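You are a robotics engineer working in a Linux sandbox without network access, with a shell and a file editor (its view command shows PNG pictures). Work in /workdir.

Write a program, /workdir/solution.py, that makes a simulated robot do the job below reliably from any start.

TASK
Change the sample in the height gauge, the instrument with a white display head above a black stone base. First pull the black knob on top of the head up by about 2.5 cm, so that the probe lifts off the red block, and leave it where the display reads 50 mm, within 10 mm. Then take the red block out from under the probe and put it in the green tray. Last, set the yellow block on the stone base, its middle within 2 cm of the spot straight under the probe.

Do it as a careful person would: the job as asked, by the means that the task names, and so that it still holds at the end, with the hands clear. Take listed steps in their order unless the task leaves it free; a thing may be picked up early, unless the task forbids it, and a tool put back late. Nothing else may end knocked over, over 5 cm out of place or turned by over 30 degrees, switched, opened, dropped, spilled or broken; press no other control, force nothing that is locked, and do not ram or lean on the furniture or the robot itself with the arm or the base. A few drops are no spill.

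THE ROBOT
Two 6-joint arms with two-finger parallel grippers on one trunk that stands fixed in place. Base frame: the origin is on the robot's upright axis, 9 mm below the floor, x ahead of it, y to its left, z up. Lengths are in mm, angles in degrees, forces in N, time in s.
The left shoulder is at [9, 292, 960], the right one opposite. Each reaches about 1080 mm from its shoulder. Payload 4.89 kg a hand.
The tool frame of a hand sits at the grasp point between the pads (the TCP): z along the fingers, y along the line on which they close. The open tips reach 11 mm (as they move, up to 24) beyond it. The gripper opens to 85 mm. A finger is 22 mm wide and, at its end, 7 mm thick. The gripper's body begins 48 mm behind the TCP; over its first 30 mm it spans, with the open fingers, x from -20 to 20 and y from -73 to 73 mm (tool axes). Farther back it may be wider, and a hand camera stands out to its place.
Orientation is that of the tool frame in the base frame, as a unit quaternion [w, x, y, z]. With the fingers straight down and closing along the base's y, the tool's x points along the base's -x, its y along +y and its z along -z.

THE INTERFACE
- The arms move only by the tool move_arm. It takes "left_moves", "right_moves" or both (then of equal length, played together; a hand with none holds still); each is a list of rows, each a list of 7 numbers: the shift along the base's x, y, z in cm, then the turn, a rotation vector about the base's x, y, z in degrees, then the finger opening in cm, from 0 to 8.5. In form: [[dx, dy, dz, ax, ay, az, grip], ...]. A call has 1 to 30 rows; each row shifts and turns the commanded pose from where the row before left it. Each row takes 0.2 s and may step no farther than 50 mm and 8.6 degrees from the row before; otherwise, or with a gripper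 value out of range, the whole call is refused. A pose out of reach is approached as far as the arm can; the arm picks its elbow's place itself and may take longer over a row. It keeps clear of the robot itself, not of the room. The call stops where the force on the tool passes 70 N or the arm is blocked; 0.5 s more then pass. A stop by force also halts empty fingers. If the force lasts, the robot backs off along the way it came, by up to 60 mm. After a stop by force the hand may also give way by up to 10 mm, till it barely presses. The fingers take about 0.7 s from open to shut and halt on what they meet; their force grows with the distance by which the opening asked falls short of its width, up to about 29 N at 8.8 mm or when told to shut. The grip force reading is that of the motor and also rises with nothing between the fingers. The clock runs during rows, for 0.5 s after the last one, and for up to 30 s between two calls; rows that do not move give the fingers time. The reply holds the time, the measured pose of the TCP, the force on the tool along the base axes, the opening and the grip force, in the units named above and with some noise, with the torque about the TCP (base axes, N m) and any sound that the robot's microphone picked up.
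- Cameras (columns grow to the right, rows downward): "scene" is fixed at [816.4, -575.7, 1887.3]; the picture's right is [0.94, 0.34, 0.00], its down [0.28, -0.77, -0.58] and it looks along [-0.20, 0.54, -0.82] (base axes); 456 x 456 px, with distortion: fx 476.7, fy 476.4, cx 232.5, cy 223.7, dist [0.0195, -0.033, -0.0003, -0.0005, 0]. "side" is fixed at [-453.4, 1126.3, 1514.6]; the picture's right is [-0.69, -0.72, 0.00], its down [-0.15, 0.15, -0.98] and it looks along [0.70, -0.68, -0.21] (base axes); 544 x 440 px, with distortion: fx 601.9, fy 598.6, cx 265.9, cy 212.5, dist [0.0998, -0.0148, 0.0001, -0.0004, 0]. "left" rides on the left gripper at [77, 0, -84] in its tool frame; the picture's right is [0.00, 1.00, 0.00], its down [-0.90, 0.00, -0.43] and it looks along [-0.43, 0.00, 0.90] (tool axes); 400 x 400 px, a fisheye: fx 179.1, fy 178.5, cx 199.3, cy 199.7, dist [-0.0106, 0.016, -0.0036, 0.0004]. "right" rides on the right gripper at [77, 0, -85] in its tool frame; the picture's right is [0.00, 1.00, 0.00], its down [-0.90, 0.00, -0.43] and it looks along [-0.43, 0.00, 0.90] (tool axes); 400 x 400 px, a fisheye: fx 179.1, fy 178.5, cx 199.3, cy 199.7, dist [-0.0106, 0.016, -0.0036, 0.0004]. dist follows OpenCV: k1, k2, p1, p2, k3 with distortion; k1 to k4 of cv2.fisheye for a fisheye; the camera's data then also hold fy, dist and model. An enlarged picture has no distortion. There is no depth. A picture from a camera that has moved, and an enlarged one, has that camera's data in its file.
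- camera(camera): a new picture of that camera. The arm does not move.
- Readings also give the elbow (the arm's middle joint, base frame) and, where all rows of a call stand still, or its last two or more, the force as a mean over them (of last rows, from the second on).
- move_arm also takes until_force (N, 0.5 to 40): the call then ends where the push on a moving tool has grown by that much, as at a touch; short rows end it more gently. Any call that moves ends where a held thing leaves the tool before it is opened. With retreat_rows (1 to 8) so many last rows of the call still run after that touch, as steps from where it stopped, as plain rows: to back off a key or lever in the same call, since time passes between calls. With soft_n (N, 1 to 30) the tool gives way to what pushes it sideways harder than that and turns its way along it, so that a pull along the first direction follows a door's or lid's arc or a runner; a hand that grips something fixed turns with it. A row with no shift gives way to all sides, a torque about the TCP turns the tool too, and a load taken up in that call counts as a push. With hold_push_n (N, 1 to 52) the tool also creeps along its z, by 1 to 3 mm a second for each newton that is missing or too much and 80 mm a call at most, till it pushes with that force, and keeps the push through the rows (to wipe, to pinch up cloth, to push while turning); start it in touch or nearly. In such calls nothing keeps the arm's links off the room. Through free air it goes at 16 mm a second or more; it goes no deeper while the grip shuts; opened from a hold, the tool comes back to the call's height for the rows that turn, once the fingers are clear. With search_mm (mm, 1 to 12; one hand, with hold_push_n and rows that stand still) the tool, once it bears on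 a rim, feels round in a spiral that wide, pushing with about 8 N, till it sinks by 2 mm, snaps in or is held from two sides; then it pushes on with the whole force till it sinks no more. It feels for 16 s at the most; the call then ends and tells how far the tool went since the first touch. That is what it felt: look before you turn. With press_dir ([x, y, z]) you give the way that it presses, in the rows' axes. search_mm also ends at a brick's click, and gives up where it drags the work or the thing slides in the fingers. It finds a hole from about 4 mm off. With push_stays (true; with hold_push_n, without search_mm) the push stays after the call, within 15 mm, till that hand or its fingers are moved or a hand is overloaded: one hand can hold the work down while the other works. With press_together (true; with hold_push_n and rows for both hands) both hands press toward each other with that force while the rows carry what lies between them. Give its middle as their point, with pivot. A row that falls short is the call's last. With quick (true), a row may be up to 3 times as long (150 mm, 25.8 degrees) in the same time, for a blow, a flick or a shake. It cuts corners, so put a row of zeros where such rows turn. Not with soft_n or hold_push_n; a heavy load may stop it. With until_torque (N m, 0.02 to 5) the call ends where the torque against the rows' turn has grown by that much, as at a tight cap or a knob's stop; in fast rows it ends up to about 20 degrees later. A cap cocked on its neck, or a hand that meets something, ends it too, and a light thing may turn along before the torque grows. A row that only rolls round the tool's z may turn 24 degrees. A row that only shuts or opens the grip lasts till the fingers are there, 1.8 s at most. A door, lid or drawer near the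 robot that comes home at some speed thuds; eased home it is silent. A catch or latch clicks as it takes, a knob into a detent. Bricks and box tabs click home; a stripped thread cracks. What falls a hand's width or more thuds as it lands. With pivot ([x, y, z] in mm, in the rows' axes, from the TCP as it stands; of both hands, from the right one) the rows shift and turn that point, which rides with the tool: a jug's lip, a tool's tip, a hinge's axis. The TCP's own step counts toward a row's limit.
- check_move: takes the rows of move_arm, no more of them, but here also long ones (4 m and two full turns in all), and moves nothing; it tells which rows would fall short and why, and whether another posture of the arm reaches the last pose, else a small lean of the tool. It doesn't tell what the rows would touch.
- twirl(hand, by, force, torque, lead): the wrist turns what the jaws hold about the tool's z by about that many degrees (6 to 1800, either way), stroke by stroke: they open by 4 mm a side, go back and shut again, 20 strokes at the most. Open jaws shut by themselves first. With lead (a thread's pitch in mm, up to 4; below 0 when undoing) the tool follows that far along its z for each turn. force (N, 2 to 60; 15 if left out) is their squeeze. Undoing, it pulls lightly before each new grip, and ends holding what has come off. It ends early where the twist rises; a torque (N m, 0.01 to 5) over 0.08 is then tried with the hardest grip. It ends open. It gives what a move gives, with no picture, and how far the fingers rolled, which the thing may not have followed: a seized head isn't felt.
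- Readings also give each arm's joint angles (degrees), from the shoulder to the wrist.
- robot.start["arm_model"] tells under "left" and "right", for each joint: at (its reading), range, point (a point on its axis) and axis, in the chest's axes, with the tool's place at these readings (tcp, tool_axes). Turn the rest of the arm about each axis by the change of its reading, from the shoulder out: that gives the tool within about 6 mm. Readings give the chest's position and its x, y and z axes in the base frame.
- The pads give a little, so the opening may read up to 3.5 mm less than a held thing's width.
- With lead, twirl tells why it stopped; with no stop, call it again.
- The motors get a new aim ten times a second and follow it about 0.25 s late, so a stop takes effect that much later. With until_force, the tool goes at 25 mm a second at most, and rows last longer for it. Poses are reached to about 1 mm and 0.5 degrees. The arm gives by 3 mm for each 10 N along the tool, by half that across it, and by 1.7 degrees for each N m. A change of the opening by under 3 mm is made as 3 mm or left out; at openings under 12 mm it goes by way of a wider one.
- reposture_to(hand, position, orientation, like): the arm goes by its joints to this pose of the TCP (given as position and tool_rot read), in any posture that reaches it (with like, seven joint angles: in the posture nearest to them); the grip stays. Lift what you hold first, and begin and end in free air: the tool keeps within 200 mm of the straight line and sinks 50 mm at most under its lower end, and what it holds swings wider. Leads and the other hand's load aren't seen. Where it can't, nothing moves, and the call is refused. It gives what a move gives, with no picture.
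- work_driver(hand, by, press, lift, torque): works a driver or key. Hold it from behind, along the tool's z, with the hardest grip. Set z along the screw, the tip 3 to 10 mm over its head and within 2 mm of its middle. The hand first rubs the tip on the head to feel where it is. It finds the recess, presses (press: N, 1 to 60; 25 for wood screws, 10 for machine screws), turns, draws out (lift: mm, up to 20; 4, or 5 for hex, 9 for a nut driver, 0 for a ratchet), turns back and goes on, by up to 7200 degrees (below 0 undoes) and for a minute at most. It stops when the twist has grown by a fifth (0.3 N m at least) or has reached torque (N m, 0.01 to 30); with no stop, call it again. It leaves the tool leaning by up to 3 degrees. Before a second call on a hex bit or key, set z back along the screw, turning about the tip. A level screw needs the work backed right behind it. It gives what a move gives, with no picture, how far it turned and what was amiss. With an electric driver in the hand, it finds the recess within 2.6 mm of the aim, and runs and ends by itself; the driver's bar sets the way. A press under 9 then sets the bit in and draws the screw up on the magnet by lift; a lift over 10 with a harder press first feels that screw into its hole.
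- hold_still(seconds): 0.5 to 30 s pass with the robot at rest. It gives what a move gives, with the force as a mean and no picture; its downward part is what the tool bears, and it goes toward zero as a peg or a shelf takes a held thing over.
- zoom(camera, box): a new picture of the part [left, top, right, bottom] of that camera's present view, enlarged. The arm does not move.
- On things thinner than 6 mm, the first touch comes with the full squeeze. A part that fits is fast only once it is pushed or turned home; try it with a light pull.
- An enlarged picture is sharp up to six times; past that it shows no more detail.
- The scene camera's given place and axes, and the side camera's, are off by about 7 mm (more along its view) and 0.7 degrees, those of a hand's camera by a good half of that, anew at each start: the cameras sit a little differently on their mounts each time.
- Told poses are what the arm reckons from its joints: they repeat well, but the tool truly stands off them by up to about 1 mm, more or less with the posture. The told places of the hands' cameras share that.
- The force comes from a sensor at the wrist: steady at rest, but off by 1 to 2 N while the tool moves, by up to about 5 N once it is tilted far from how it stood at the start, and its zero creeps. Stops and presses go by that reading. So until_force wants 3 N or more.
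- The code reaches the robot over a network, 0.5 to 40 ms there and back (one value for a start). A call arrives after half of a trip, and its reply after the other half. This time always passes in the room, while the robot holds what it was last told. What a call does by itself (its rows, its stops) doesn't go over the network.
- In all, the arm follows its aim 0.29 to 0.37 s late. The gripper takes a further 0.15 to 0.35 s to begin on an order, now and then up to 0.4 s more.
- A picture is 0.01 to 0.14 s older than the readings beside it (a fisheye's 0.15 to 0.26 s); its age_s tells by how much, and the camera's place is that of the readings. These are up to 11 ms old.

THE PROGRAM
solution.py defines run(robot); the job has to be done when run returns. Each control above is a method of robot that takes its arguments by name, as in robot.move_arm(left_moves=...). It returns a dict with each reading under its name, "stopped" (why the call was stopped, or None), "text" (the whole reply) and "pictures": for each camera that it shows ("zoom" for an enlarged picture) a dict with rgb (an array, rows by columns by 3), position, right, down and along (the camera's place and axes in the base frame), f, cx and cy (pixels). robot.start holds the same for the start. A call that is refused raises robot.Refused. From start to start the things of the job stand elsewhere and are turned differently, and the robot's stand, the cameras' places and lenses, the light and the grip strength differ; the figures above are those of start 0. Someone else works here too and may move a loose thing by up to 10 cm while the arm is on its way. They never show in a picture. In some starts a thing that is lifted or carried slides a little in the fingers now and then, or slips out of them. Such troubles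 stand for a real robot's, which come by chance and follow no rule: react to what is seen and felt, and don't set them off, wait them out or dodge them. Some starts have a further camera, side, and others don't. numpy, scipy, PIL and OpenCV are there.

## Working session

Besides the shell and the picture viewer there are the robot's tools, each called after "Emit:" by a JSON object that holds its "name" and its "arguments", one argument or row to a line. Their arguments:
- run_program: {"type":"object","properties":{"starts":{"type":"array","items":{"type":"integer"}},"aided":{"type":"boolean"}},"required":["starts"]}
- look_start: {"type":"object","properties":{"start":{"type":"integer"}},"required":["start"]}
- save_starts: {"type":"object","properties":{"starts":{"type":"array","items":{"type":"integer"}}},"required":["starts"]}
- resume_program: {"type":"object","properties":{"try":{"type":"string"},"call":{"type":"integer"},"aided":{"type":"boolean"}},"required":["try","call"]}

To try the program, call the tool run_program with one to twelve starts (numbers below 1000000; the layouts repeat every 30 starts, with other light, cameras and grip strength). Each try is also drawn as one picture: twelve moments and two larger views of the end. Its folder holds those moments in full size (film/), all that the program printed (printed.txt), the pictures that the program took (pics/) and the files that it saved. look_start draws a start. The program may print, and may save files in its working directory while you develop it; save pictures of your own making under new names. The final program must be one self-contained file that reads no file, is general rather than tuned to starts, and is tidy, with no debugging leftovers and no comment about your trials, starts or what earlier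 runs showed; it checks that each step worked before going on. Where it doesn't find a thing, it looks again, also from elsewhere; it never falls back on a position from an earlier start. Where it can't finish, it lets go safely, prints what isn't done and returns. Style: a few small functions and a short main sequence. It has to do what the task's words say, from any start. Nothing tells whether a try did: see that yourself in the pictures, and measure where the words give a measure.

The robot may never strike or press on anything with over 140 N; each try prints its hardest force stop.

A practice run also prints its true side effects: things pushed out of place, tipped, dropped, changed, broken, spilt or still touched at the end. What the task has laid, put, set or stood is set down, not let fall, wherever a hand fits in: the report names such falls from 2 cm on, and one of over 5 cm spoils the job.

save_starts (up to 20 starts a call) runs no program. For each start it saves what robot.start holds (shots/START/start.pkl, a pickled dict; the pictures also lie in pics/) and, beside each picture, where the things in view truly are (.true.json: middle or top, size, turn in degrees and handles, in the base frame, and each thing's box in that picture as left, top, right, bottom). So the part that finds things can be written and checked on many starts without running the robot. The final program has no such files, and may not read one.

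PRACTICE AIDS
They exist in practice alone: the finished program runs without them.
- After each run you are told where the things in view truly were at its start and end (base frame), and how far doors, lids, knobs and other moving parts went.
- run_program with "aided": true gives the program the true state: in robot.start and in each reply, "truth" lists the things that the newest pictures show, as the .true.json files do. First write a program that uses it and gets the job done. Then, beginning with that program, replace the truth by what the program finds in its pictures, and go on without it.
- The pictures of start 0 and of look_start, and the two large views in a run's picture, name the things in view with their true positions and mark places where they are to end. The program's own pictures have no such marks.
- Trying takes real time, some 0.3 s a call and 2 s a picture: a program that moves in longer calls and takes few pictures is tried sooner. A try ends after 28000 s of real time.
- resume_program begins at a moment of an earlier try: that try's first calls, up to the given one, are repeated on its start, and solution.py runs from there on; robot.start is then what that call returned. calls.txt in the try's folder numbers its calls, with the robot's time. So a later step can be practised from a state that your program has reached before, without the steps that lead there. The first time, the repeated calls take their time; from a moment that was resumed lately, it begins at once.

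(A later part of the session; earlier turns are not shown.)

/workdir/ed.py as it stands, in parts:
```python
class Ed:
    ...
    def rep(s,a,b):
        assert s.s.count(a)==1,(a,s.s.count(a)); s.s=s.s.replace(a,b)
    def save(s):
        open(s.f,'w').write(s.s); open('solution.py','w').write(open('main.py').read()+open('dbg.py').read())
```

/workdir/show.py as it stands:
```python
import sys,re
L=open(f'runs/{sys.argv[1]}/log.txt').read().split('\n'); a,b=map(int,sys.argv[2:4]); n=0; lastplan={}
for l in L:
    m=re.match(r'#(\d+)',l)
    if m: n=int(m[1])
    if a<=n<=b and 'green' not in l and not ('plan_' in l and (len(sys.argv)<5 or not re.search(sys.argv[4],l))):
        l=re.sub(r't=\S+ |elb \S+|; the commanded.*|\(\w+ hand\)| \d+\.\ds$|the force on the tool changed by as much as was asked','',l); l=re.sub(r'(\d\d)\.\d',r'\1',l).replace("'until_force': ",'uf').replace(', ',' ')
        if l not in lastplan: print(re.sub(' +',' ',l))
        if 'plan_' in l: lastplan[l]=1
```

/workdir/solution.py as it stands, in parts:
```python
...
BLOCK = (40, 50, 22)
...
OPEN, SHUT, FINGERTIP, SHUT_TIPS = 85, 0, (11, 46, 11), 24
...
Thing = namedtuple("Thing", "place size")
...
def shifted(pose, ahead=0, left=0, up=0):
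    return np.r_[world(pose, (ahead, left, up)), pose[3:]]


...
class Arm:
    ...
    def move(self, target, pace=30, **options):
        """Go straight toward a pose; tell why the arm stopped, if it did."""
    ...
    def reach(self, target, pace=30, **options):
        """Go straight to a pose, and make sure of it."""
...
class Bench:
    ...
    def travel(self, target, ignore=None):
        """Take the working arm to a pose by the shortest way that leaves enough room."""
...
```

```bash
cd /workdir && sed -n 420,800p main.py
```

```text
        return self.facing_out(np.r_[at, yaw, bearing([-z[2], z @ level_axes(yaw)[0]])])

    @property
    def opening(self):
        return self.reply[self.side + "_opening"]

    def outward(self, point):
        return bearing(point[:3] - self.base)

    def facing_out(self, pose):
        """The same pose, with the yaw counted from the way in which the arm points."""
        return np.r_[pose[:3], self.outward(pose) + wrap(pose[3] - self.outward(pose)), pose[4]]

    def misgiving(self, pose):
        """A cost that grows toward the poses in which the arm has been hindered."""
        return sum(15 * np.exp(-np.linalg.norm(pose - each) / 30) for each in self.hindered_at)

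    def joints(self, poses):
        """For each pose, the bends of the arm from the wrist to the elbow, and its spare reach."""
        fingers = attitudes(poses).apply(UP)
        wrist = poses[:, :3] - HAND_LENGTH * fingers
        x, y, _ = (wrist - self.base).T
        swing = np.arctan2(y, x) - np.arcsin((self.offset / np.hypot(x, y)).clip(-1, 1))
        across = np.c_[-np.sin(swing), np.cos(swing), 0 * swing]
        bend = wrist - WRIST_LINK * unit(np.cross(fingers, across))
        end = bend - self.offset * across
        span, way = np.linalg.norm(end - self.base, axis=1)[:, None], unit(end - self.base)
        along = (UPPER_ARM ** 2 - FOREARM ** 2 + span ** 2) / (2 * span)
        rise = np.sqrt((UPPER_ARM ** 2 - along ** 2).clip(0))
        elbow = self.base + along * way + rise * np.cross(way, across)
        spare = np.min([2 * (LONGEST_SPAN - span[:, 0]), span[:, 0] - SHORTEST_SPAN,
                        np.hypot(x, y) - SHORTEST_SPAN,
                        135 - abs(wrap(poses[:, 3] - np.degrees(swing)))], axis=0)
        return (wrist, bend, end, elbow), spare

    def spheres(self, poses, opening):
        """(centres for each pose, radii) of spheres that fill the hand, the wrist and the forearm."""
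        hand = hand_spheres(opening)
        centres = [poses[:, None, :3] + hand[:, :3] @ attitudes(poses).inv().as_matrix()]
        joints, counts = self.joints(poses)[0], (5, 7, 16)
        for a, b, count in zip(joints, joints[1:], counts):
            centres.append(np.linspace(a, b + 25 * unit(b - a), count, axis=1))
        return np.concatenate(centres, axis=1), np.r_[hand[:, 3], np.repeat((48, 48, 60), counts)]

    def send(self, rows, **options):
        self.reply = self.robot.move_arm(**{self.side + "_moves": rows}, **options)
        return self.reply["stopped"]

    def move(self, target, pace=30, **options):
        """Go straight toward a pose; tell why the arm stopped, if it did."""
        poses = steps([self.pose, target], pace)
        now = Rotation.from_quat([np.roll(self.reply[self.side + "_tool_rot"], -1)])
        turns = Rotation.concatenate([now, attitudes(poses)])
        rows = np.c_[np.diff(poses[:, :3], axis=0, prepend=[self.pose[:3]]) / 10,
                     (turns[1:] * turns[:-1].inv()).as_rotvec(degrees=True),
                     np.full(len(poses), self.grip / 10)].tolist()
        for first in range(0, len(rows), 30):
            if self.send(rows[first:first + 30], **options):
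                break
        return self.reply["stopped"]

    def reach(self, target, pace=30, **options):
        """Go straight to a pose, and make sure of it."""
        stopped = self.move(target, pace, **options)
        if stopped:
            self.reply = self.robot.hold_still(seconds=1)
        if self.held and self.opening < min(BLOCK) - 5:
            self.held = None
            raise Trouble("the block slipped out of the fingers")
        if distance(self.pose, target) > 6:
            self.hindered_at.append(target)
            raise Trouble(f"the {self.side} hand didn't get there: {stopped}")

    def set_grip(self, opening, **options):
        self.grip = min(opening, OPEN)
        self.send([[0, 0, 0, 0, 0, 0, self.grip / 10]] * 7, **options)

    def picture(self):
        self.reply = self.robot.hold_still(seconds=0.5)
        return self.robot.camera(camera=self.side)["pictures"][self.side]

    def look(self):
        return View(self.picture(), self.camera_shift)

    def look_closer(self, view, point, radius):
        """An enlarged view of what lies within radius of a point in the present view."""
        half = radius * view.matrix[0, 0] / np.linalg.norm(point - view.eye)
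        middle = view.pixels(point).clip(half, np.array(view.rgb.shape[1::-1]) - half)
        box = np.r_[middle - half, middle + half].round().astype(int).tolist()
        return View(self.robot.zoom(camera=self.side, box=box)["pictures"]["zoom"], self.camera_shift)


class Bench:
    """What is known of the things on the bench, and the arms that work among them."""

    def __init__(self, robot):
        self.robot = robot
        self.arms = [Arm(robot, "left"), Arm(robot, "right")]
        self.arm = self.gauge = self.vice = None
        self.things = {}
        self.first_places = []

    @property
    def height(self):
        return self.gauge[2] - STONE_HEIGHT

    def scene(self):
        return View(self.robot.camera(camera="scene")["pictures"]["scene"])

    def surface_under(self, point):
        if is_over(point, self.gauge, *STONE):
            return self.gauge[2]
        if "green" in self.things and is_over(point, *self.things["green"]):
            return self.height + TRAY_FLOOR
        return self.height

    def spot(self, colour, view):
        """Note how the tray or block of that colour lies; tell whether the view shows it."""
        sizes, chamfer, heights = [TRAY], 10, [self.height]
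        if colour != "green":
            sizes, chamfer, heights = STANCES, 4, [self.height, self.height + TRAY_FLOOR, self.gauge[2]]
        likely_size = self.things[colour].size if colour in self.things else sizes[0]
        found = []
        for size in sizes:
            for misfit, place, _ in sightings(view, colour, corners_of(size, chamfer=chamfer), heights):
                floating = size != TRAY and place[2] != self.surface_under(place)
                if distance(place, self.gauge) < 750:
                    found.append((misfit + 3 * floating + doubt(size, likely_size), Thing(place, size)))
        best = best_of(found, 4)
        if best:
            self.things[colour] = best[1]
        return best is not None

    def obstacles(self, ignore=None):
        """The (place, size, foot) boxes that an arm has to keep clear of."""
        boxes = []
        if self.gauge is not None:
            boxes += [(self.gauge, *box)
                      for box in (STONE, HEAD, BUTTON, COLUMN, PROBE, KNOB,
                                  BENCH_TOP, NEXT_STATION, UPSTAND)]
        if self.vice is not None:
            boxes += [(self.vice, *box) for box in (*VICE, *VICE_CRANK)]
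        for colour, (place, size) in self.things.items():
            if colour != ignore:
                boxes += [(place, *box) for box in (TRAY_WALLS if size == TRAY else [(size, 0)])]
        return boxes

    def is_free(self, place, ignore):
        """Whether a block could lie at that place without touching anything but what bears it."""
        points = world(place, list(product((-28, 0, 28), (-28, 0, 28), [6])))
        return (self.surface_under(place) > place[2] - 2
                and all(box_distance(points, *box).min() > 2 for box in self.obstacles(ignore)))

    def room(self, arm, waypoints, opening=OPEN, ignore=None):
        """The least clearance or spare reach of an arm along the waypoints."""
        poses = steps([waypoints[0], *waypoints], 15)
        spare = arm.joints(poses)[1].min()
        if spare < 0:
            return spare
        centres, radii = arm.spheres(poses, opening)
        other, = (each for each in self.arms if each is not arm)
        boxes = self.obstacles(ignore) + [(other.home, (170, 170, 330), (-25, 0, -25))]
        return min(spare, *((box_distance(centres, *box) - radii).min() for box in boxes))

    def use(self, arm):
        """Work with that arm from now on; the other one goes home."""
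        if self.arm not in (None, arm):
            self.travel(self.arm.home)
        self.arm = arm

    def travel(self, target, ignore=None):
        """Take the working arm to a pose by the shortest way that leaves enough room."""
        arm, start = self.arm, self.arm.pose
        wanted = min(AMPLE_ROOM * (1 if arm.held else 2),
                     *(self.room(arm, [end], arm.opening, ignore) - 2 for end in (start, target)))
        best_room, best_way = -np.inf, None
        for way in detours(start, target, climb_cost=4 if arm.held else 1):
            room = self.room(arm, way, arm.opening, ignore)
            if room > best_room + 1:
                best_room, best_way = room, way
            if best_room >= wanted:
                break
        if best_room < min(wanted, 0):
            raise Trouble(f"there is no free way for the {arm.side} arm")
        for pose in best_way[1:]:
            arm.reach(pose, pace=20 if arm.held else 35)


def detours(start, target, climb_cost):
    """Ways between two poses, straight or through shifted waypoints, the shortest first."""
    ways = [[start, target]]
    level = (-160, -70, 0, 70, 160)
    for shift, shares in product(product(level, level, (0, 25, 80, 180, 300)),
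                                 ((0,), (0.5,), (1,), (0, 1))):
        ways.append([start, *(start + share * (target - start) + np.r_[shift, 0, 0]
                              for share in shares), target])
    return sorted(ways, key=lambda way: np.linalg.norm(
        np.diff(way, axis=0) * (1, 1, climb_cost, 0, 0), axis=1).sum())


# ---------------------------------------------------------------- choosing poses

def best_plan(*plans):
    return max(plans, key=lambda plan: plan.merit)


def choose(arm, options, room_at):
    """The plan for the best of the (awkwardness, pose) options; with no pose if none has room."""
    best = Plan(-1000, None)
    costs = [(awkwardness + arm.misgiving(pose), pose) for awkwardness, pose in options]
    for cost, pose in sorted(costs, key=lambda each: each[0]):
        if -cost <= best.merit:
            break
        room = min(room_at(pose), AMPLE_ROOM)
        if room > 0:
            best = best_plan(best, Plan(10 * np.log2(room / AMPLE_ROOM) - cost, pose))
    return best


def holding_pose(arm, point, yaw, tilt):
    """The pose in which the arm holds a block whose foot is at that point."""
    pose = np.r_[point[:3], yaw, tilt]
    return arm.facing_out(shifted(pose, ahead=-14 * np.sin(np.radians(tilt)), up=GRASP_HEIGHT))


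def carried(bench, pose):
    """The pose, moved to the height at which a held block clears the tray and the stone."""
    return np.r_[pose[:2], bench.height + CARRY_HEIGHT + GRASP_HEIGHT, pose[3:]]


def way_out(bench, pose):
    """The poses by which a block is lifted; on the stone it is also drawn away from the probe."""
    if is_over(pose, bench.gauge, (140, 150), (35, 0, 0)):
        return [drawn_back(pose, 15), carried(bench, shifted(pose, ahead=-60))]
    return [carried(bench, pose)]


def hold_on(block, pose):
    """A block's width between the pads in that pose, and the tilt at which it then lies flat."""
    sideways = abs(wrap(pose[3] - block.place[3], 180)) > 45
    return Hold(block.size[0 if sideways else 1], pose[4])


def least_opening(block, pose):
    """The opening at which a pad would just touch the block where it lies."""
    corners = world(block.place, corners_of(block.size, chamfer=3))
    return round(2 * abs(local(pose, corners)[:, 1]).max())


def slant(arm, tilt):
    """How far the held block is from lying flat at that tilt."""
    return abs(tilt - (arm.held or USUAL_HOLD).level_tilt)


def overhang(arm, pose):
    """How much lower the held block's edge hangs in that pose than when it lies flat."""
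    return 30 * np.sin(np.radians(slant(arm, pose[4])))


def plan_gauge_view(bench, arm):
    """A pose from which the hand's camera sees the stone and the display."""
    def option(turn, back):
        pose = shifted(np.r_[bench.gauge + (0, 0, 0, turn), VIEW_TILT], -back, 0, 230)
        return (abs(turn) + back - 100) / 20, arm.facing_out(pose)
    return choose(arm, starmap(option, product((0, -15, 15, -30, 30), (100, 140, 180, 220))),
                  lambda pose: bench.room(arm, [pose]) / 3)


def plan_knob(bench, arm, reading):
    """A pose that has the knob between the pads."""
    def option(turn):
        place = bench.gauge + (0, 0, KNOB_OVER_TIP + reading, turn)
        return abs(turn) / 20, arm.facing_out(drawn_back(np.r_[place, KNOB_TILT], 6))
    return choose(arm, map(option, range(-60, 61, 15)), lambda pose: bench.room(
        arm, [drawn_back(pose, 70), pose, shifted(pose, up=WANTED_READING - reading)]))


def plan_block_view(bench, arm, colour):
    """A pose from which the hand's camera looks steeply down on a block, past the probe."""
    place = bench.things[colour].place
    approach = best_plan(plan_grasp(bench, arm, colour), plan_drag(bench, arm, colour)).pose
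    yaw = arm.outward(place) if approach is None else approach[3]

    def option(turn, ahead, up):
        pose = arm.facing_out(np.r_[place[:3], yaw + turn, VIEW_TILT])
        hidden = is_over(bench.gauge, pose, (100, 70), (-65, 0, 0))
        return ((abs(turn) + abs(up - 150 + ahead) - ahead) / 20 + 10 * hidden,
                shifted(pose, ahead, 0, up))
    options = starmap(option, product(range(-60, 61, 20), range(-180, 21, 50), (130, 180, 230)))
    return choose(arm, options, lambda pose: bench.room(arm, [pose]) / 2)


def plan_grasp(bench, arm, colour):
    """A pose that has a block between the pads, askew if room is tight."""
    block = bench.things[colour]

    def option(turn, skew, tilt):
        pose = holding_pose(arm, block.place, block.place[3] + turn + skew, tilt)
        twist = abs(pose[3] - arm.outward(pose)) + 2 * abs(wrap(pose[3] - bench.gauge[3]))
        return (twist / 60 + abs(skew) / 2 + min(abs(BLOCK_TILT - tilt), 24) / 2,
                shifted(pose, ahead=abs(skew) / 5))

    def room_at(pose):
        opening = least_opening(block, pose) + FINGER_PLAY
        return min(bench.room(arm, [drawn_back(pose, 60), pose], opening, colour),
                   bench.room(arm, [pose, *way_out(bench, pose)], hold_on(block, pose).width, colour))
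    turns = range(0, 360, 90 if block.size == BLOCK else 180)
    return choose(arm, starmap(option, product(turns, range(-30, 31, 10), BLOCK_TILTS)), room_at)


def plan_drag(bench, arm, colour):
    """A pose in which one of the open fingers bears on a block, to draw it toward the hand."""
    place, size = bench.things[colour]

    def option(yaw, tilt, short, aside, finger):
        pose = shifted(np.r_[place[:3], yaw, tilt], -short, aside, size[2])
        pose[:3] -= attitudes(pose[None])[0].apply(np.multiply(FINGERTIP, (1, finger, 1)))
        awkwardness = 22 + (short + abs(aside) + abs(tilt - 55)) / 3 + abs(yaw - outward) / 40
        return awkwardness, pose
    outward = arm.outward(place)
    yaws = [yaw for yaw in outward + np.arange(-90, 91, 10)
            if bench.surface_under(shifted(np.r_[place[:3], yaw], -DRAG - 15)) > place[2] - 2]
    options = starmap(option, product(yaws, (45, 55, 62, 69), (4, 11), (0, -9, 9), (1, -1)))
    return choose(arm, options, lambda pose: bench.room(
        arm, [shifted(pose, -60, 0, 15), shifted(pose, up=HOVER), pose, shifted(pose, -DRAG)], OPEN, colour))


def plan_sweep(bench, arm, colour, sweep):
    """A pose from which the shut fingers sweep across the top of a block that stands on edge."""
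    place, size = bench.things[colour]

    def option(turn, tilt):
        tips = np.r_[world(place, (0, 0, size[2] - 8)), place[3] + turn, tilt] - 0.75 * sweep
        pose = arm.facing_out(drawn_back(tips, SHUT_TIPS))
        return tilt + abs(pose[3] - arm.outward(pose)) / 30, pose
    return choose(arm, starmap(option, product(range(0, 360, 90), (0, 13, 26))),
                  lambda pose: bench.room(arm, [shifted(pose, up=30), pose, pose + sweep], SHUT, colour))


def plan_rest(bench, arm, spots, turns):
    """A pose in which the held block is lowered onto one of the (awkwardness, point) spots."""
    def option(spot, turn, tilt):
        pose = holding_pose(arm, spot[1], arm.outward(spot[1]) + turn, tilt)
        hindrances = sum(np.linalg.norm((pose - each)[:4]) < 50 for each in arm.hindered_at)
        return spot[0] + abs(turn) / 40 + slant(arm, tilt) / 2 + 15 * hindrances, pose
    return choose(arm, starmap(option, product(spots, turns, BLOCK_TILTS)), lambda pose: bench.room(
        arm, [pose, shifted(pose, up=CARRY_HEIGHT)], BLOCK[1] + FINGER_PLAY))


def plan_tray(bench, arm):
    """A pose in which the held block rests in the tray."""
    tray = bench.things["green"].place
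    spots = [(np.hypot(ahead, 2 * left) / 15, world(tray, (ahead, left, TRAY_FLOOR)))
             for ahead, left in product(range(-50, 51, 25), range(-32, 33, 16))]
    return plan_rest(bench, arm, spots, range(-90, 91, 15))


def plan_free_spot(bench, arm):
    """A pose in which the held block rests on the bench, well away from other things."""
    shares = np.array([each for each in product(range(7), repeat=3) if sum(each) == 6]) / 6
    points = np.c_[shares @ np.array(bench.first_places)[:, :2], np.full(len(shares), bench.height)]
    gaps = np.min([box_distance(points, *box) for box in bench.obstacles()], axis=0)
    spots = [(max(distance(point, each.base) for each in bench.arms) / 20 - min(gap, 100) / 5, point)
             for point, gap in zip(points, gaps) if gap > 40]
    return plan_rest(bench, arm, spots, (-30, 0, 30))


def plan_stone(bench, arm):
    """A pose in which the held block rests under the probe."""
    options = [(abs(turn) / 15 + slant(arm, tilt),
                holding_pose(arm, bench.gauge, bench.gauge[3] + turn, tilt))
               for turn, tilt in product(range(-90, 91, 15), BLOCK_TILTS) if slant(arm, tilt) < 19]
    return choose(arm, options, lambda pose: bench.room(
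        arm, [shifted(pose, up=HOVER), pose, drawn_back(pose, 75)], BLOCK[1] + FINGER_PLAY, "yellow"))


def choose_arm(bench, point, merit_of):
    """Go on with the arm of the greater merit, else with the present or the nearer one."""
    bench.use(max(bench.arms, key=lambda arm: (
        merit_of(arm) + 4 * (arm is bench.arm) - distance(point, arm.base) / 100)))
```

```bash
cd /workdir && sed -n 800,1200p main.py; cat dbg.py; cat ed.py; cat mkres.py
```

```text
def feasible(plan, what):
    if plan.pose is None:
        raise Trouble(f"{what} is out of reach or hemmed in")
    return plan.pose


# ---------------------------------------------------------------- looking

def calibrate(arm):
    """Find the hand's camera's true place, from the fingers before changing backgrounds."""
    pictures = [arm.picture()]
    for turn in (-20, 20):
        arm.reach(arm.home + (0, 0, 0, turn, 0))
        pictures.append(arm.picture())
    arm.reach(arm.home)
    brightest = np.max([picture["rgb"] for picture in pictures], axis=0)
    arm.camera_shift = camera_shift(View({**pictures[0], "rgb": brightest}), arm.home)


def overview(bench, arm, yaw):
    """Look out over the bench from the arm's home, its wrist staying where it is."""
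    bench.use(arm)
    wrist = drawn_back(arm.home, HAND_LENGTH)[:3]
    bench.travel(arm.facing_out(drawn_back(np.r_[wrist, yaw, 35], -HAND_LENGTH)))
    return arm.look()


def look_round(bench):
    """Note the gauge's rough place, and return the views that it took to find it."""
    views = [bench.scene()]
    for yaws in ((-15, 15), (25, -25), (-50, 50), (60, -60)):
        views += [overview(bench, arm, yaw) for arm, yaw in zip(bench.arms, yaws)]
        height = find_bench(views)
        gauge = height and find_gauge(views, height)
        if gauge is not None:
            bench.gauge = gauge
            return views
    raise Trouble("the gauge isn't to be seen")


def face_gauge(bench, nudge=(0, 0, 0)):
    bench.travel(shifted(feasible(plan_gauge_view(bench, bench.arm), "the gauge"), *nudge))


def measure_gauge(arm, gauge):
    """(place, reading) of the gauge that the hand's camera shows near that place, or None."""
    view, stone = arm.look(), corners_of(*STONE)
    surroundings = corners_of(np.add(STONE[0], (80, 80, 0)), STONE[1])
    for _ in range(3):
        dark = next(stony(view, world(gauge, surroundings)), None)
        if dark is None:
            return None
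        _, gauge = fit([(stone, dark)], gauge)
    close = arm.look_closer(view, world(gauge, DISPLAY), 50)
    for _ in range(2):
        window = find_display(close, gauge)
        if window is None:
            return None
        sight = Outline(close, unit(window - close.eye)[None])
        misfit, gauge = fit([(stone, dark), (DISPLAY[None], sight)], gauge, free_height=True)
    reading = read_display(close, window, gauge[3])
    return None if reading is None or misfit > 10 else (gauge, reading)


def inspect_gauge(bench):
    """Measure the gauge's place from close by, and return what its display reads."""
    for nudge in ((0, 0, 0), (15, 0, -5), (-25, 15, 15), (-15, -15, -10)):
        face_gauge(bench, nudge)
        measured = measure_gauge(bench.arm, bench.gauge)
        if measured:
            bench.gauge, reading = measured
            return reading
    raise Trouble("the gauge's display can't be read")


def other_views(bench):
    """Yield new views from the scene's camera and from other places of the hand."""
    yield bench.scene()
    face_gauge(bench)
    yield from (bench.arm.look(), bench.scene())
    for turn in () if bench.arm.held else (0, -50, 50):
        yield overview(bench, bench.arm, bearing(bench.gauge[:3] - bench.arm.home[:3]) + turn)
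        yield bench.scene()


def locate(bench, colour):
    """Find a thing anew, and with it the tray if the hand's camera shows that."""
    own_view = bench.arm.look()
    bench.spot("green", own_view)
    for view in chain([own_view], other_views(bench)):
        if bench.spot(colour, view):
            return bench.things[colour]
    raise Trouble(f"nothing {colour} is to be seen")


def differs(thing, other):
    return thing.size != other.size or distance(thing.place, other.place) > 16


def seen_otherwise(bench, colour):
    """Whether a low, close view clearly shows a block in another place or stance; note that."""
    noted, found = bench.things[colour], []
    for seen, size, turn in product(coloured(bench.arm.look(), colour, shaded=True), STANCES, (0, 90)):
        if 0.07 < seen.extents.mean() < 0.6:
            misfit, place = fit([(corners_of(size, chamfer=4), seen)], noted.place + (0, 0, 0, turn))
            if distance(place, noted.place) < 150:
                found.append((misfit + doubt(size, noted.size), Thing(place, size)))
    best = best_of(found, 2.5)
    if best and differs(best[1], noted):
        bench.things[colour] = best[1]
    return bench.things[colour] is not noted


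# ---------------------------------------------------------------- handling

def fetch(bench, colour, plan_destination):
    """Look at a block from above and, unless it has moved, pick it up.

    On edge, it is only tipped back; hemmed in, it is only drawn out. If it can't go to its
    destination as it is held, it is put aside for another attempt.
    """
    def merit_of(arm):
        onward = max(plan_destination(bench, arm).merit, -20)
        return max(plan_grasp(bench, arm, colour).merit + onward, plan_drag(bench, arm, colour).merit - 10)

    expected, name = bench.things[colour], f"the {colour} block"
    choose_arm(bench, expected.place, merit_of)
    bench.travel(feasible(plan_block_view(bench, bench.arm, colour), name))
    block = locate(bench, colour)
    on_edge = block.size != BLOCK
    if differs(block, expected) or (on_edge and tip_back(bench, colour)):
        return
    grasp, drag = plan_grasp(bench, bench.arm, colour), plan_drag(bench, bench.arm, colour)
    if drag.merit > grasp.merit:
        draw_out(bench, drag.pose)
    else:
        pick_up(bench, colour, feasible(grasp, name))
        if on_edge or plan_destination(bench, bench.arm).pose is None:
            put_aside(bench)


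def tip_back(bench, colour):
    """Tip a block that stands on edge back onto its foot; tell whether there was room for that."""
    arm, (place, size), viewpoint = bench.arm, bench.things[colour], bench.arm.pose
    view = arm.look_closer(arm.look(), world(place, UP * size[2] / 2), 45)
    away = bearing(place[:3] - view.eye)
    place = np.r_[place[:3], away + wrap(place[3] - away, 180)]
    way = 1 if shows_top(view, colour, Thing(place, size)) else -1
    landing = shifted(place, way * (size[0] + size[2]) / 2)
    sweep = np.r_[shifted(place, way * 50) - place, 0]
    pose = plan_sweep(bench, arm, colour, sweep).pose
    if pose is None or not bench.is_free(landing, ignore=colour):
        return False
    arm.set_grip(SHUT)
    bench.travel(shifted(pose, up=30))
    if arm.move(pose, until_force=5) or arm.move(pose + sweep, pace=2, until_force=5):
        arm.hindered_at.append(pose)
    else:
        bench.things[colour] = Thing(landing, BLOCK)
    arm.reach(shifted(arm.pose, up=30))
    bench.travel(viewpoint)
    return True


def draw_out(bench, pose):
    """Press lightly on a block with a fingertip, and slide it toward the hand."""
    arm, viewpoint = bench.arm, bench.arm.pose
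    arm.set_grip(OPEN)
    bench.travel(shifted(pose, -60, 0, 15))
    if (not arm.move(shifted(pose, up=HOVER), until_force=5)
            and arm.move(shifted(pose, up=-6), pace=1, until_force=3)):
        arm.move(shifted(arm.pose, up=-1.5))
        arm.move(shifted(arm.pose, -DRAG, 0, -0.5), pace=3)
    else:
        arm.hindered_at.append(pose)
    let_go(bench, OPEN)
    bench.travel(viewpoint)


def pick_up(bench, colour, pose):
    """Grasp a block and lift it, clear of the probe."""
    arm, block = bench.arm, bench.things[colour]
    hold, width = hold_on(block, pose), least_opening(block, pose)
    arm.set_grip(width + FINGER_PLAY)
    bench.travel(drawn_back(pose, 60))
    if seen_otherwise(bench, colour):
        raise Trouble(f"the {colour} block doesn't lie as it seemed to")
    if arm.move(pose, until_force=6):
        arm.hindered_at.append(pose)
    elif not seen_otherwise(bench, colour):
        arm.set_grip(SHUT)
    if arm.grip != SHUT or arm.opening < hold.width - 6:
        let_go(bench, width + FINGER_PLAY)
        raise Trouble(f"the {colour} block wasn't between the fingers")
    arm.held = hold
    del bench.things[colour]
    for waypoint in way_out(bench, pose):
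        arm.reach(waypoint, pace=8)


def carry_over(bench, pose, margin=0):
    bench.travel(shifted(carried(bench, pose), up=overhang(bench.arm, pose) + margin))


def set_down(bench):
    """Lower the held block till it bears on what is under it, and let go."""
    arm, above = bench.arm, bench.arm.pose
    resting = np.r_[above[:2], bench.surface_under(above) + GRASP_HEIGHT, above[3:]]
    hovering = shifted(resting, up=overhang(arm, above) + HOVER)
    if not arm.move(hovering, pace=4, until_force=6):
        arm.move(shifted(resting, up=-5), pace=1, until_force=4)
    if arm.pose[2] > hovering[2] + DROOP:
        arm.hindered_at.append(resting)
        arm.reach(above, pace=10)
        raise Trouble("something was in the way of the block")
    let_go(bench, arm.opening + FINGER_PLAY)


def let_go(bench, opening):
    """Open the fingers and draw the hand back, or more upward if something stands behind it."""
    arm = bench.arm
    arm.held = None
    arm.set_grip(opening)
    ends = [drawn_back(arm.pose, 70), shifted(arm.pose, -25, 0, 50), shifted(arm.pose, up=50)]
    arm.reach(max(ends, key=lambda end: min(AMPLE_ROOM, bench.room(arm, [(arm.pose + end) / 2, end]))),
              until_force=10)


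def put_aside(bench):
    carry_over(bench, feasible(plan_free_spot(bench, bench.arm), "a free spot on the bench"))
    set_down(bench)


# ---------------------------------------------------------------- the job
# Each step looks first. It returns True if its aim is met, and else works toward it.

def survey(bench):
    """finding the gauge and what stands round it"""
    scene, *views = look_round(bench)
    beside = world(bench.gauge, (0, -450, 0))
    nearer = min(bench.arms, key=lambda arm: distance(arm.home, beside))
    views.append(overview(bench, nearer, bearing(beside - nearer.home[:3])))
    choose_arm(bench, bench.gauge,
               lambda arm: plan_gauge_view(bench, arm).merit + plan_knob(bench, arm, BLOCK[2]).merit)
    inspect_gauge(bench)
    bench.vice = find_vice(views, bench.gauge)
    if bench.vice is None:
        bench.vice = find_vice([scene], bench.gauge)
    bench.first_places = [locate(bench, colour).place for colour in ("green", "red", "yellow")]
    return True


def raise_probe(bench):
    """raising the probe to 50 mm"""
    reading = inspect_gauge(bench)
    if abs(reading - WANTED_READING) < 5:
        return True
    arm, pose = bench.arm, feasible(plan_knob(bench, bench.arm, reading), "the knob")
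    arm.set_grip(OPEN)
    bench.travel(drawn_back(pose, 70))
    if not arm.move(pose, until_force=8):
        arm.set_grip(SHUT, soft_n=3)
    if abs(arm.opening - KNOB_WIDTH) < 7:
        arm.move(shifted(arm.pose, up=WANTED_READING - reading), pace=3)
    let_go(bench, OPEN)
    return False


def red_into_tray(bench):
    """putting the red block in the tray"""
    if not bench.arm.held:
        place, size = locate(bench, "red")
        if size == BLOCK and is_over(place, bench.things["green"].place, np.subtract(TRAY, 30)):
            return True
        fetch(bench, "red", plan_tray)
    else:
        expected = bench.things["green"]
        carry_over(bench, feasible(plan_tray(bench, bench.arm), "the tray"), margin=DROOP)
        if not differs(locate(bench, "green"), expected):
            carry_over(bench, feasible(plan_tray(bench, bench.arm), "the tray"))
            set_down(bench)
            bench.travel(shifted(bench.arm.pose, up=60))
    return False


def yellow_under_probe(bench):
    """setting the yellow block under the probe"""
    if not bench.arm.held:
        place, size = locate(bench, "yellow")
        if size == BLOCK and distance(place, bench.gauge) < 10:
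            return True
        fetch(bench, "yellow", plan_stone)
    else:
        pose = feasible(plan_stone(bench, bench.arm), "the spot under the probe")
        carry_over(bench, shifted(pose, ahead=-60))
        bench.arm.reach(shifted(pose, up=HOVER + overhang(bench.arm, pose) / 2), until_force=8)
        set_down(bench)
        face_gauge(bench)
    return False


def persist(bench, step):
    """Repeat a step, also after trouble, till it finds that its aim is met."""
    for _ in range(20):
        try:
            if step(bench):
                return
        except Trouble as trouble:
            print("Trying again:", trouble)
    raise Trouble("it didn't come right after many attempts")


def withdraw(bench):
    """Set down what is still held, and take the arm home."""
    if bench.arm and bench.arm.held:
        put_aside(bench)
    bench.use(None)


def run(robot):
    bench = Bench(robot)
    job = [raise_probe, red_into_tray, yellow_under_probe]
    left_to_do = job
    try:
        for arm in bench.arms:
            calibrate(arm)
        persist(bench, survey)
        for step in job + job:  # the second round makes sure that everything still holds
            left_to_do = job[job.index(step):]
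            persist(bench, step)
        print("The sample is changed.")
    except (Trouble, robot.Refused) as trouble:
        print(f"Not done: {'; '.join(step.__doc__ for step in left_to_do)} ({trouble})")
    try:
        withdraw(bench)
    except (Trouble, robot.Refused) as trouble:
        print("The hand isn't clear of the work:", trouble)


# ======== development log (appended for practice runs only)
import pickle as _pk, time as _tm
np.set_printoptions(precision=1, suppress=True, linewidth=200)
_LOG=[]; _T={}; _B=[]; _P=[]
def _log(*a): _LOG.append(' '.join(str(x) for x in a))
def _err(name, place, off):
    t=_T.get(name)
    if not t: return ''
    c=t.get('centre',t.get('top')); z=t['foot_top_z'][0] if 'foot_top_z' in t else c[2]
    return 'ERR '+str(np.r_[place[:2]-c[:2],place[2]-z,wrap(place[3]-t['yaw']-off,180)])
class _Spy:
    def __init__(s,r): s.r=r; s.start=r.start; s.Refused=r.Refused; s.n=0
    def __getattr__(s,n):
        f=getattr(s.r,n)
        def g(**k):
            r=f(**k); s.n+=1
            ch=[]
            for t in r.get('truth') or []:
                o=_T.get(t['name']); _T[t['name']]=t
                if o and 'centre' in t and t['name'] in('test block','marked drilling block','finished parts tray') and (o['centre']!=t['centre'] or o['yaw']!=t['yaw']): ch.append(f"   ~ {t['name'][:4]} {t['centre']} {t['yaw']} {t.get('foot_top_z')}")
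            if n in('camera','zoom'): _P.append(dict(n=s.n,kind=n,cam=k['camera'],pic=list(r['pictures'].values())[0],T=dict(_T),shift={a.side:a.camera_shift for a in _B[0].arms}.get(k['camera'],np.zeros(3)),gauge=_B[0].gauge,things={c:tuple(v) for c,v in _B[0].things.items()},pose=_B[0].arm and _B[0].arm.pose,held=bool(_B[0].arm and _B[0].arm.held)))
            if n=='move_arm':
                h='left' if 'left_moves' in k else 'right'
                snd=[l for l in r['text'].split('\n') if 'sound' in l or 'heard' in l or 'short' in l]
                _log(f"#{s.n} t={r['clock']} {h} {len(k[h+'_moves'])}r",{a:b for a,b in k.items() if 'moves' not in a} or '',r[h+'_position'],'F',r[h+'_ft_force'],'o',r[h+'_opening'],'elb',r[h+'_joint angles'][3],(r['stopped'] or ''),snd or '')
            elif n in('camera','zoom'): _log(f"#{s.n} {n} {k['camera']}")
            _LOG.extend(ch)
            return r
        return g
def _wrap(name, after, cls=None):
    f=getattr(cls,name) if cls else globals()[name]
    def g(*a,**k):
        t=_tm.process_time(); r=f(*a,**k); after(r,_tm.process_time()-t,*a); return r
    g.__doc__=f.__doc__
    setattr(cls,name,g) if cls else globals().__setitem__(name,g)
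_N={'red':('test block',90),'yellow':('marked drilling block',90),'green':('finished parts tray',0)}
_wrap('spot',lambda r,t,b,c,*a:_log('  spot',c,r,*( [b.things[c].place,b.things[c].size,_err(_N[c][0],b.things[c].place,_N[c][1])] if r else []),f'{t:.1f}s'),Bench)
_wrap('inspect_gauge',lambda r,t,b:_log('  gauge',b.gauge,_err('height gauge anvil',b.gauge,90),'reading',r,70-_T['height gauge probe']['now'] if _T else ''))
for _n in('find_bench','find_gauge','find_vice','camera_shift','read_display','seen_otherwise','shows_top','tip_back'):
    _wrap(_n,lambda r,t,*a,_n=_n:_log('  '+_n,r,f'{t:.1f}s'))
for _n in('plan_gauge_view','plan_knob','plan_grasp','plan_tray','plan_stone','plan_block_view','plan_free_spot','plan_drag','plan_sweep'):
    _wrap(_n,lambda r,t,b,arm,*a,_n=_n:_log('  '+_n,arm.side,round(r[0],1),r[1],f'{t:.1f}s'))
_wrap('__init__',lambda r,t,b,*a:_B.append(b),Bench)
_run=run
_print=print
def print(*a): _log('PRINT',*a); _print(*a)
def run(robot):
    try: _run(_Spy(robot))
    finally: open('log.txt','w').write('\n'.join(_LOG)+'\n'); _pk.dump(_P,open('views.pkl','wb'))
class Ed:
    def __init__(s,f='main.py'): s.f=f; s.s=open(f).read()
    def between(s,a,b,new):
        i=s.s.index(a); j=s.s.index(b,i) if b else len(s.s); s.s=s.s[:i]+new+s.s[j:]
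    def rep(s,a,b):
        assert s.s.count(a)==1,(a,s.s.count(a)); s.s=s.s.replace(a,b)
    def save(s):
        open(s.f,'w').write(s.s); open('solution.py','w').write(open('main.py').read()+open('dbg.py').read())
# python3 mkres.py RUN SIDE [extra code]: solution.py that resumes the job in the middle of that run
import sys,pickle
from main import *
from mc import mk
run_,side=sys.argv[1:3]; n=int(run_.split('start')[1]); b=mk(n)
P=pickle.load(open(f'runs/{run_}/views.pkl','rb')); sh={}
for a in b.arms:
    pics=[p['pic'] for p in P if p['cam']==a.side][:3]
    sh[a.side]=camera_shift(View({**pics[0],'rgb':np.max([p['rgb'] for p in pics],0)}),a.home).round(1).tolist()
S={k:v for k,v in b.robot.start.items() if k not in('pictures','text','truth')}
open('solution.py','w').write(open('main.py').read()+open('dbg.py').read()+f'''
def _resume(robot):
    now=robot.start; robot.start={S!r}
    bench=Bench(robot)
    for a in bench.arms:
        a.reply=now; a.camera_shift=np.array({sh!r}[a.side]); a.grip=min(85,a.opening)
        if a.side=={side!r}: bench.arm=a
    bench.gauge=np.array({b.gauge.tolist()})
    bench.vice={'None' if b.vice is None else 'np.array(%s)'%b.vice.tolist()}
    bench.things={{c:Thing(np.array(p),s) for c,(p,s) in { {c:(t.place.tolist(),t.size) for c,t in b.things.items()}!r}.items()}}
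    bench.first_places=[t.place for t in bench.things.values()]
    {sys.argv[3] if len(sys.argv)>3 else 'persist(bench,red_into_tray)'}
_run=_resume
''')
```

```bash
cd /workdir && cat > /tmp/e.py <<'EOF'
from ed import Ed
e=Ed()
e.rep('''    """Rows of (x, y, z, radius) in the tool frame that fill the hand, without its very tips."""''',
'''    """Rows of (x, y, z, radius) in the tool frame that fill the hand; its very tips only if shut."""''')
e.rep('''    camera = [(81, 0, -93, 17)''','''    if opening == SHUT:
        finger += [(x, 0, SHUT_TIPS - 5, 9) for x in (-6, 6)]
    camera = [(81, 0, -93, 17)''')
e.rep('''    """Tip a block that stands on edge back onto its foot; tell whether there was room for that."""''',
'''    """Tip a block that stands on edge back onto its foot; tell whether that could be done."""''')
e.rep('''    if arm.move(pose, until_force=5) or arm.move(pose + sweep, pace=2, until_force=5):
        arm.hindered_at.append(pose)
    else:
        bench.things[colour] = Thing(landing, BLOCK)
    arm.reach(shifted(arm.pose, up=30))
    bench.travel(viewpoint)
    return True
''','''    hindered = arm.move(pose, until_force=5) or arm.move(pose + sweep, pace=2, until_force=5)
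    if not hindered:
        bench.things[colour] = Thing(landing, BLOCK)
    arm.reach(shifted(arm.pose, up=30))
    bench.travel(viewpoint)
    return not hindered
''')
e.save()
EOF
PYTHONPATH=. python3 /tmp/e.py && python3 show.py 029_start38 0 30 "plan_sweep" | head -50; python3 mkres.py 024_start38 right "del bench.things['red']; persist(bench,red_into_tray)" && tail -3 solution.py
```

```text
#2 camera right
 spot red True [ 972 -506. 855. -45] (40 50 22) ERR [11 -7. 0. -2.8]
#3 right 2r [985 -520 985] F [-0.6 -0.2 -0.5] o 0.0 
#5 camera right
 spot red True [ 967 -504 855. -42] (40 50 22) ERR [ 6.4 -5.8 0. 0.2]
#6 right 7r [985 -520 985] F [-0.5 -0.1 -0.5] o 72 
#7 right 3r [929 -468 924] F [-0.1 -0.7 0.2] o 72 
#9 camera right
 seen_otherwise True
PRINT Trying again: the red block doesn't lie as it seemed to
#11 camera right
 spot red True [ 958 -496 855. -42] (22 50 40) ERR [-2.2 2.5 0. 0.9]
#12 right 3r [973 -510 984] F [-0.9 -0.3 -0.1] o 72 
#14 camera right
 spot red True [ 960 -497 855. -42] (22 50 40) ERR [-0.9 1.4 0. 0.5]
#16 camera right
#17 zoom right
 shows_top False
 plan_sweep right -24 [ 983 -519 910 -42 13. ]
#18 right 7r [973 -510 984] F [-0.4 0.0 0.0] o 0.0 
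#19 right 7r [984 -519 940] F [-0.2 -0.3 0.5] o 0.0 
#20 right 2r {uf5} [984 -519 916] F [-1.3 -0.9 1.7] o 0.0 stopped in row 2 : 
#21 right 2r [983 -518 945] F [0.1 -0.6 0.0] o 0.0 
#22 right 7r [973 -510 984] F [0.0 -0.3 -0.4] o 0.0 
 tip_back True
#24 camera right
 spot red True [ 959 -497 855. -42] (22 50 40) ERR [-1.1 1.6 0. 0.4]
#25 right 1r [975 -511 985] F [-0.5 -0.3 -0.5] o 0.0 
#27 camera right
 spot red True [ 959 -497 855. 137] (22 50 40) ERR [-1.1 1.4 0. 0.2]
#29 camera right
#30 zoom right
 shows_top False
 plan_sweep right -40 [ 983 -519 910 -42 13. ]
    bench.first_places=[t.place for t in bench.things.values()]
    del bench.things['red']; persist(bench,red_into_tray)
_run=_resume
```

Emit:
{"name": "resume_program", "arguments": {
  "try": "024_start38",
  "call": 71,
  "aided": true
}}

```text
start 38: the program ran to its end; ended at 169 s after 43 calls; force stops 0; side effects: sample block tipped; picture: runs/030_start38/film.png
truly, at the start (base frame, mm): height gauge probe middle [1025.0, -310.0, 1068.0], slid to 46.4 (shut 0.0, open 70.0); test block middle [1025.0, -310.0, 901.0], turned -134.0 degrees; finished parts tray middle [997.0, -618.0, 875.0], turned -138.0 degrees; marked drilling block middle [785.0, -413.0, 866.0], turned -66.0 degrees; height gauge anvil top [1025.0, -310.0, 890.0], turned -134.0 degrees; bench vice handle middle [479.0, -565.0, 899.0], turned to 0.0 degrees (shut 0.0, open 360.0); bench vice jaw middle [588.0, -671.0, 936.0], slid to 0.0 (shut 0.0, open 45.0)
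truly, at the end (base frame, mm): height gauge probe middle [1025.0, -310.0, 1093.0], slid to 21.8 (shut 0.0, open 70.0); test block middle [1011.0, -632.0, 879.0], turned -132.0 degrees; finished parts tray middle [997.0, -618.0, 875.0], turned -138.0 degrees; marked drilling block middle [785.0, -413.0, 866.0], turned -66.0 degrees; height gauge anvil top [1025.0, -310.0, 890.0], turned -134.0 degrees; height gauge middle [1040.0, -324.0, 992.0], turned -134.0 degrees; height gauge zero button middle [1005.0, -291.0, 1051.0], slid to -0.0 (shut 0.0, open 3.0); bench vice jaw middle [588.0, -671.0, 936.0], slid to 0.0 (shut 0.0, open 45.0); test bars drawer middle [1083.0, -261.0, 717.0], slid to 0.0 (shut 0.0, open 340.0)
truly, parts that move: height gauge probe slides from 0 (shut) to 70 (open) mm: 46.4 at the start, 21.8 to 46.4 on the way, 21.8 at the end; bench vice handle turns from 0 (shut) to 360 (open) degrees: 0 at the start, 0 to 0 on the way, 0 at the end; bench vice jaw slides from 0 (shut) to 45 (open) mm: 0 at the start, 0 to 0 on the way, 0 at the end; height gauge zero button slides from 0 (shut) to 3 (open) mm: -0 at the start, -0 to -0 on the way, -0 at the end; test bars drawer slides from 0 (shut) to 340 (open) mm: 0 at the start, 0 to 0 on the way, 0 at the end; nozzles drawer slides from 0 (shut) to 340 (open) mm: 0 at the start, 0 to 0 on the way, 0 at the end
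Trying again: the red block doesn't lie as it seemed to
Trying again: a free spot on the bench is out of reach or hemmed in
```

```bash
cd /workdir && python3 show.py 030_start38 0 45 "plan_sweep|plan_free|plan_grasp" | head -90
```

```text
#2 camera right
 spot red True [ 972 -506. 855. -45] (40 50 22) ERR [11 -7. 0. -2.8]
 plan_grasp left -1000 None
 plan_grasp right -1.4 [ 965 -498 882. -45 46. ]
#3 right 2r [985 -520 984] F [-0.7 -0.1 -0.5] o 0.0 
#5 camera right
 spot red True [ 967 -504 855. -42] (40 50 22) ERR [ 6.3 -5.6 0. 0.8]
 plan_grasp right -1.4 [ 959 -497 882. -42 46. ]
#6 right 7r [985 -519 984] F [-0.4 -0.2 -0.9] o 72 
#7 right 3r [928 -469 924] F [0.1 0.1 0.0] o 72 
#9 camera right
 seen_otherwise True
PRINT Trying again: the red block doesn't lie as it seemed to
#11 camera right
 spot red True [ 958 -496 855. -42] (22 50 40) ERR [-2.4 2.7 0. 0.4]
 plan_grasp right -1.4 [ 951 -489 882. -42 46. ]
#12 right 3r [973 -510 984] F [-0.4 -0.3 0.0] o 72 
#14 camera right
 spot red True [ 959 -497 855. 137] (22 50 40) ERR [-1.1 1.5 0. 0.2]
#16 camera right
#17 zoom right
 shows_top False
 plan_sweep right -61 [ 980 -530 908 47 26. ]
#18 right 7r [973 -509 984] F [-0.3 0.1 -0.3] o 0.0 
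#19 right 19r [980 -530 939] F [-0.8 0.7 1.0] o 0.0 
#20 right 2r {uf5} [980 -530 914] F [-0.7 0.0 1.6] o 0.0 stopped in row 2 : 
#21 right 2r [980 -530 944] F [-0.5 0.1 0.0] o 0.0 
#22 right 19r [972 -509 983] F [-0.5 -0.5 -0.4] o 0.0 
 tip_back False
 plan_grasp right -1.4 [ 952 -490 882. -42 46. ]
#23 right 7r [972 -509 983] F [-0.2 -0.6 -0.3] o 72 
#24 right 2r [947 -485 954] F [-0.5 -0.6 0.1] o 72 
#25 right 2r [920 -461 923] F [-0.2 -0.4 -0.2] o 72 
#27 camera right
 seen_otherwise False
#28 right 2r {uf6} [953 -490 881] F [-0.9 -0.1 -0.3] o 72 
#30 camera right
 seen_otherwise False
#31 right 7r [953 -490 881] F [-0.5 -0.8 0.1] o 50 
 ~ test [962 -499 875] -133 [855 895]
#32 right 7r [952 -490 935] F [0.1 -0.5 -1.0] o 50 
 ~ test [961 -498 928] -133 [908 949]
 plan_free_spot right -1000 None
PRINT Trying again: a free spot on the bench is out of reach or hemmed in
#33 right 8r [1000 -626 945] F [-0.1 -0.5 -0.6] o 50 
 ~ test [1008 -635 936] -133 [916 956]
#35 camera right
#36 right 1r [1002 -623 936] F [-0.4 -0.5 0.0] o 50 
 ~ test [1011 -632 927] -132 [907 947]
#37 right 11r {uf6} [1002 -624 893] F [0.0 -0.4 0.2] o 50 
 ~ test [1011 -632 883] -132 [863 904]
#38 right 13r {uf4} [1002 -624 888] F [-0.1 -0.3 1.1] o 50 stopped in row 10 : 
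 ~ test [1011 -632 879] -132 [859 899]
#39 right 7r [1002 -624 888] F [0.1 -0.3 0.8] o 72 
#40 right 3r {uf10} [964 -590 937] F [-0.1 -0.5 -0.3] o 72 
#41 right 2r [964 -590 996] F [0.0 -0.1 -0.9] o 72 
#43 camera right
 spot red True [1022 -642 859. -39] (40 50 22) ERR [ 11 -10 0. 2.5]
```

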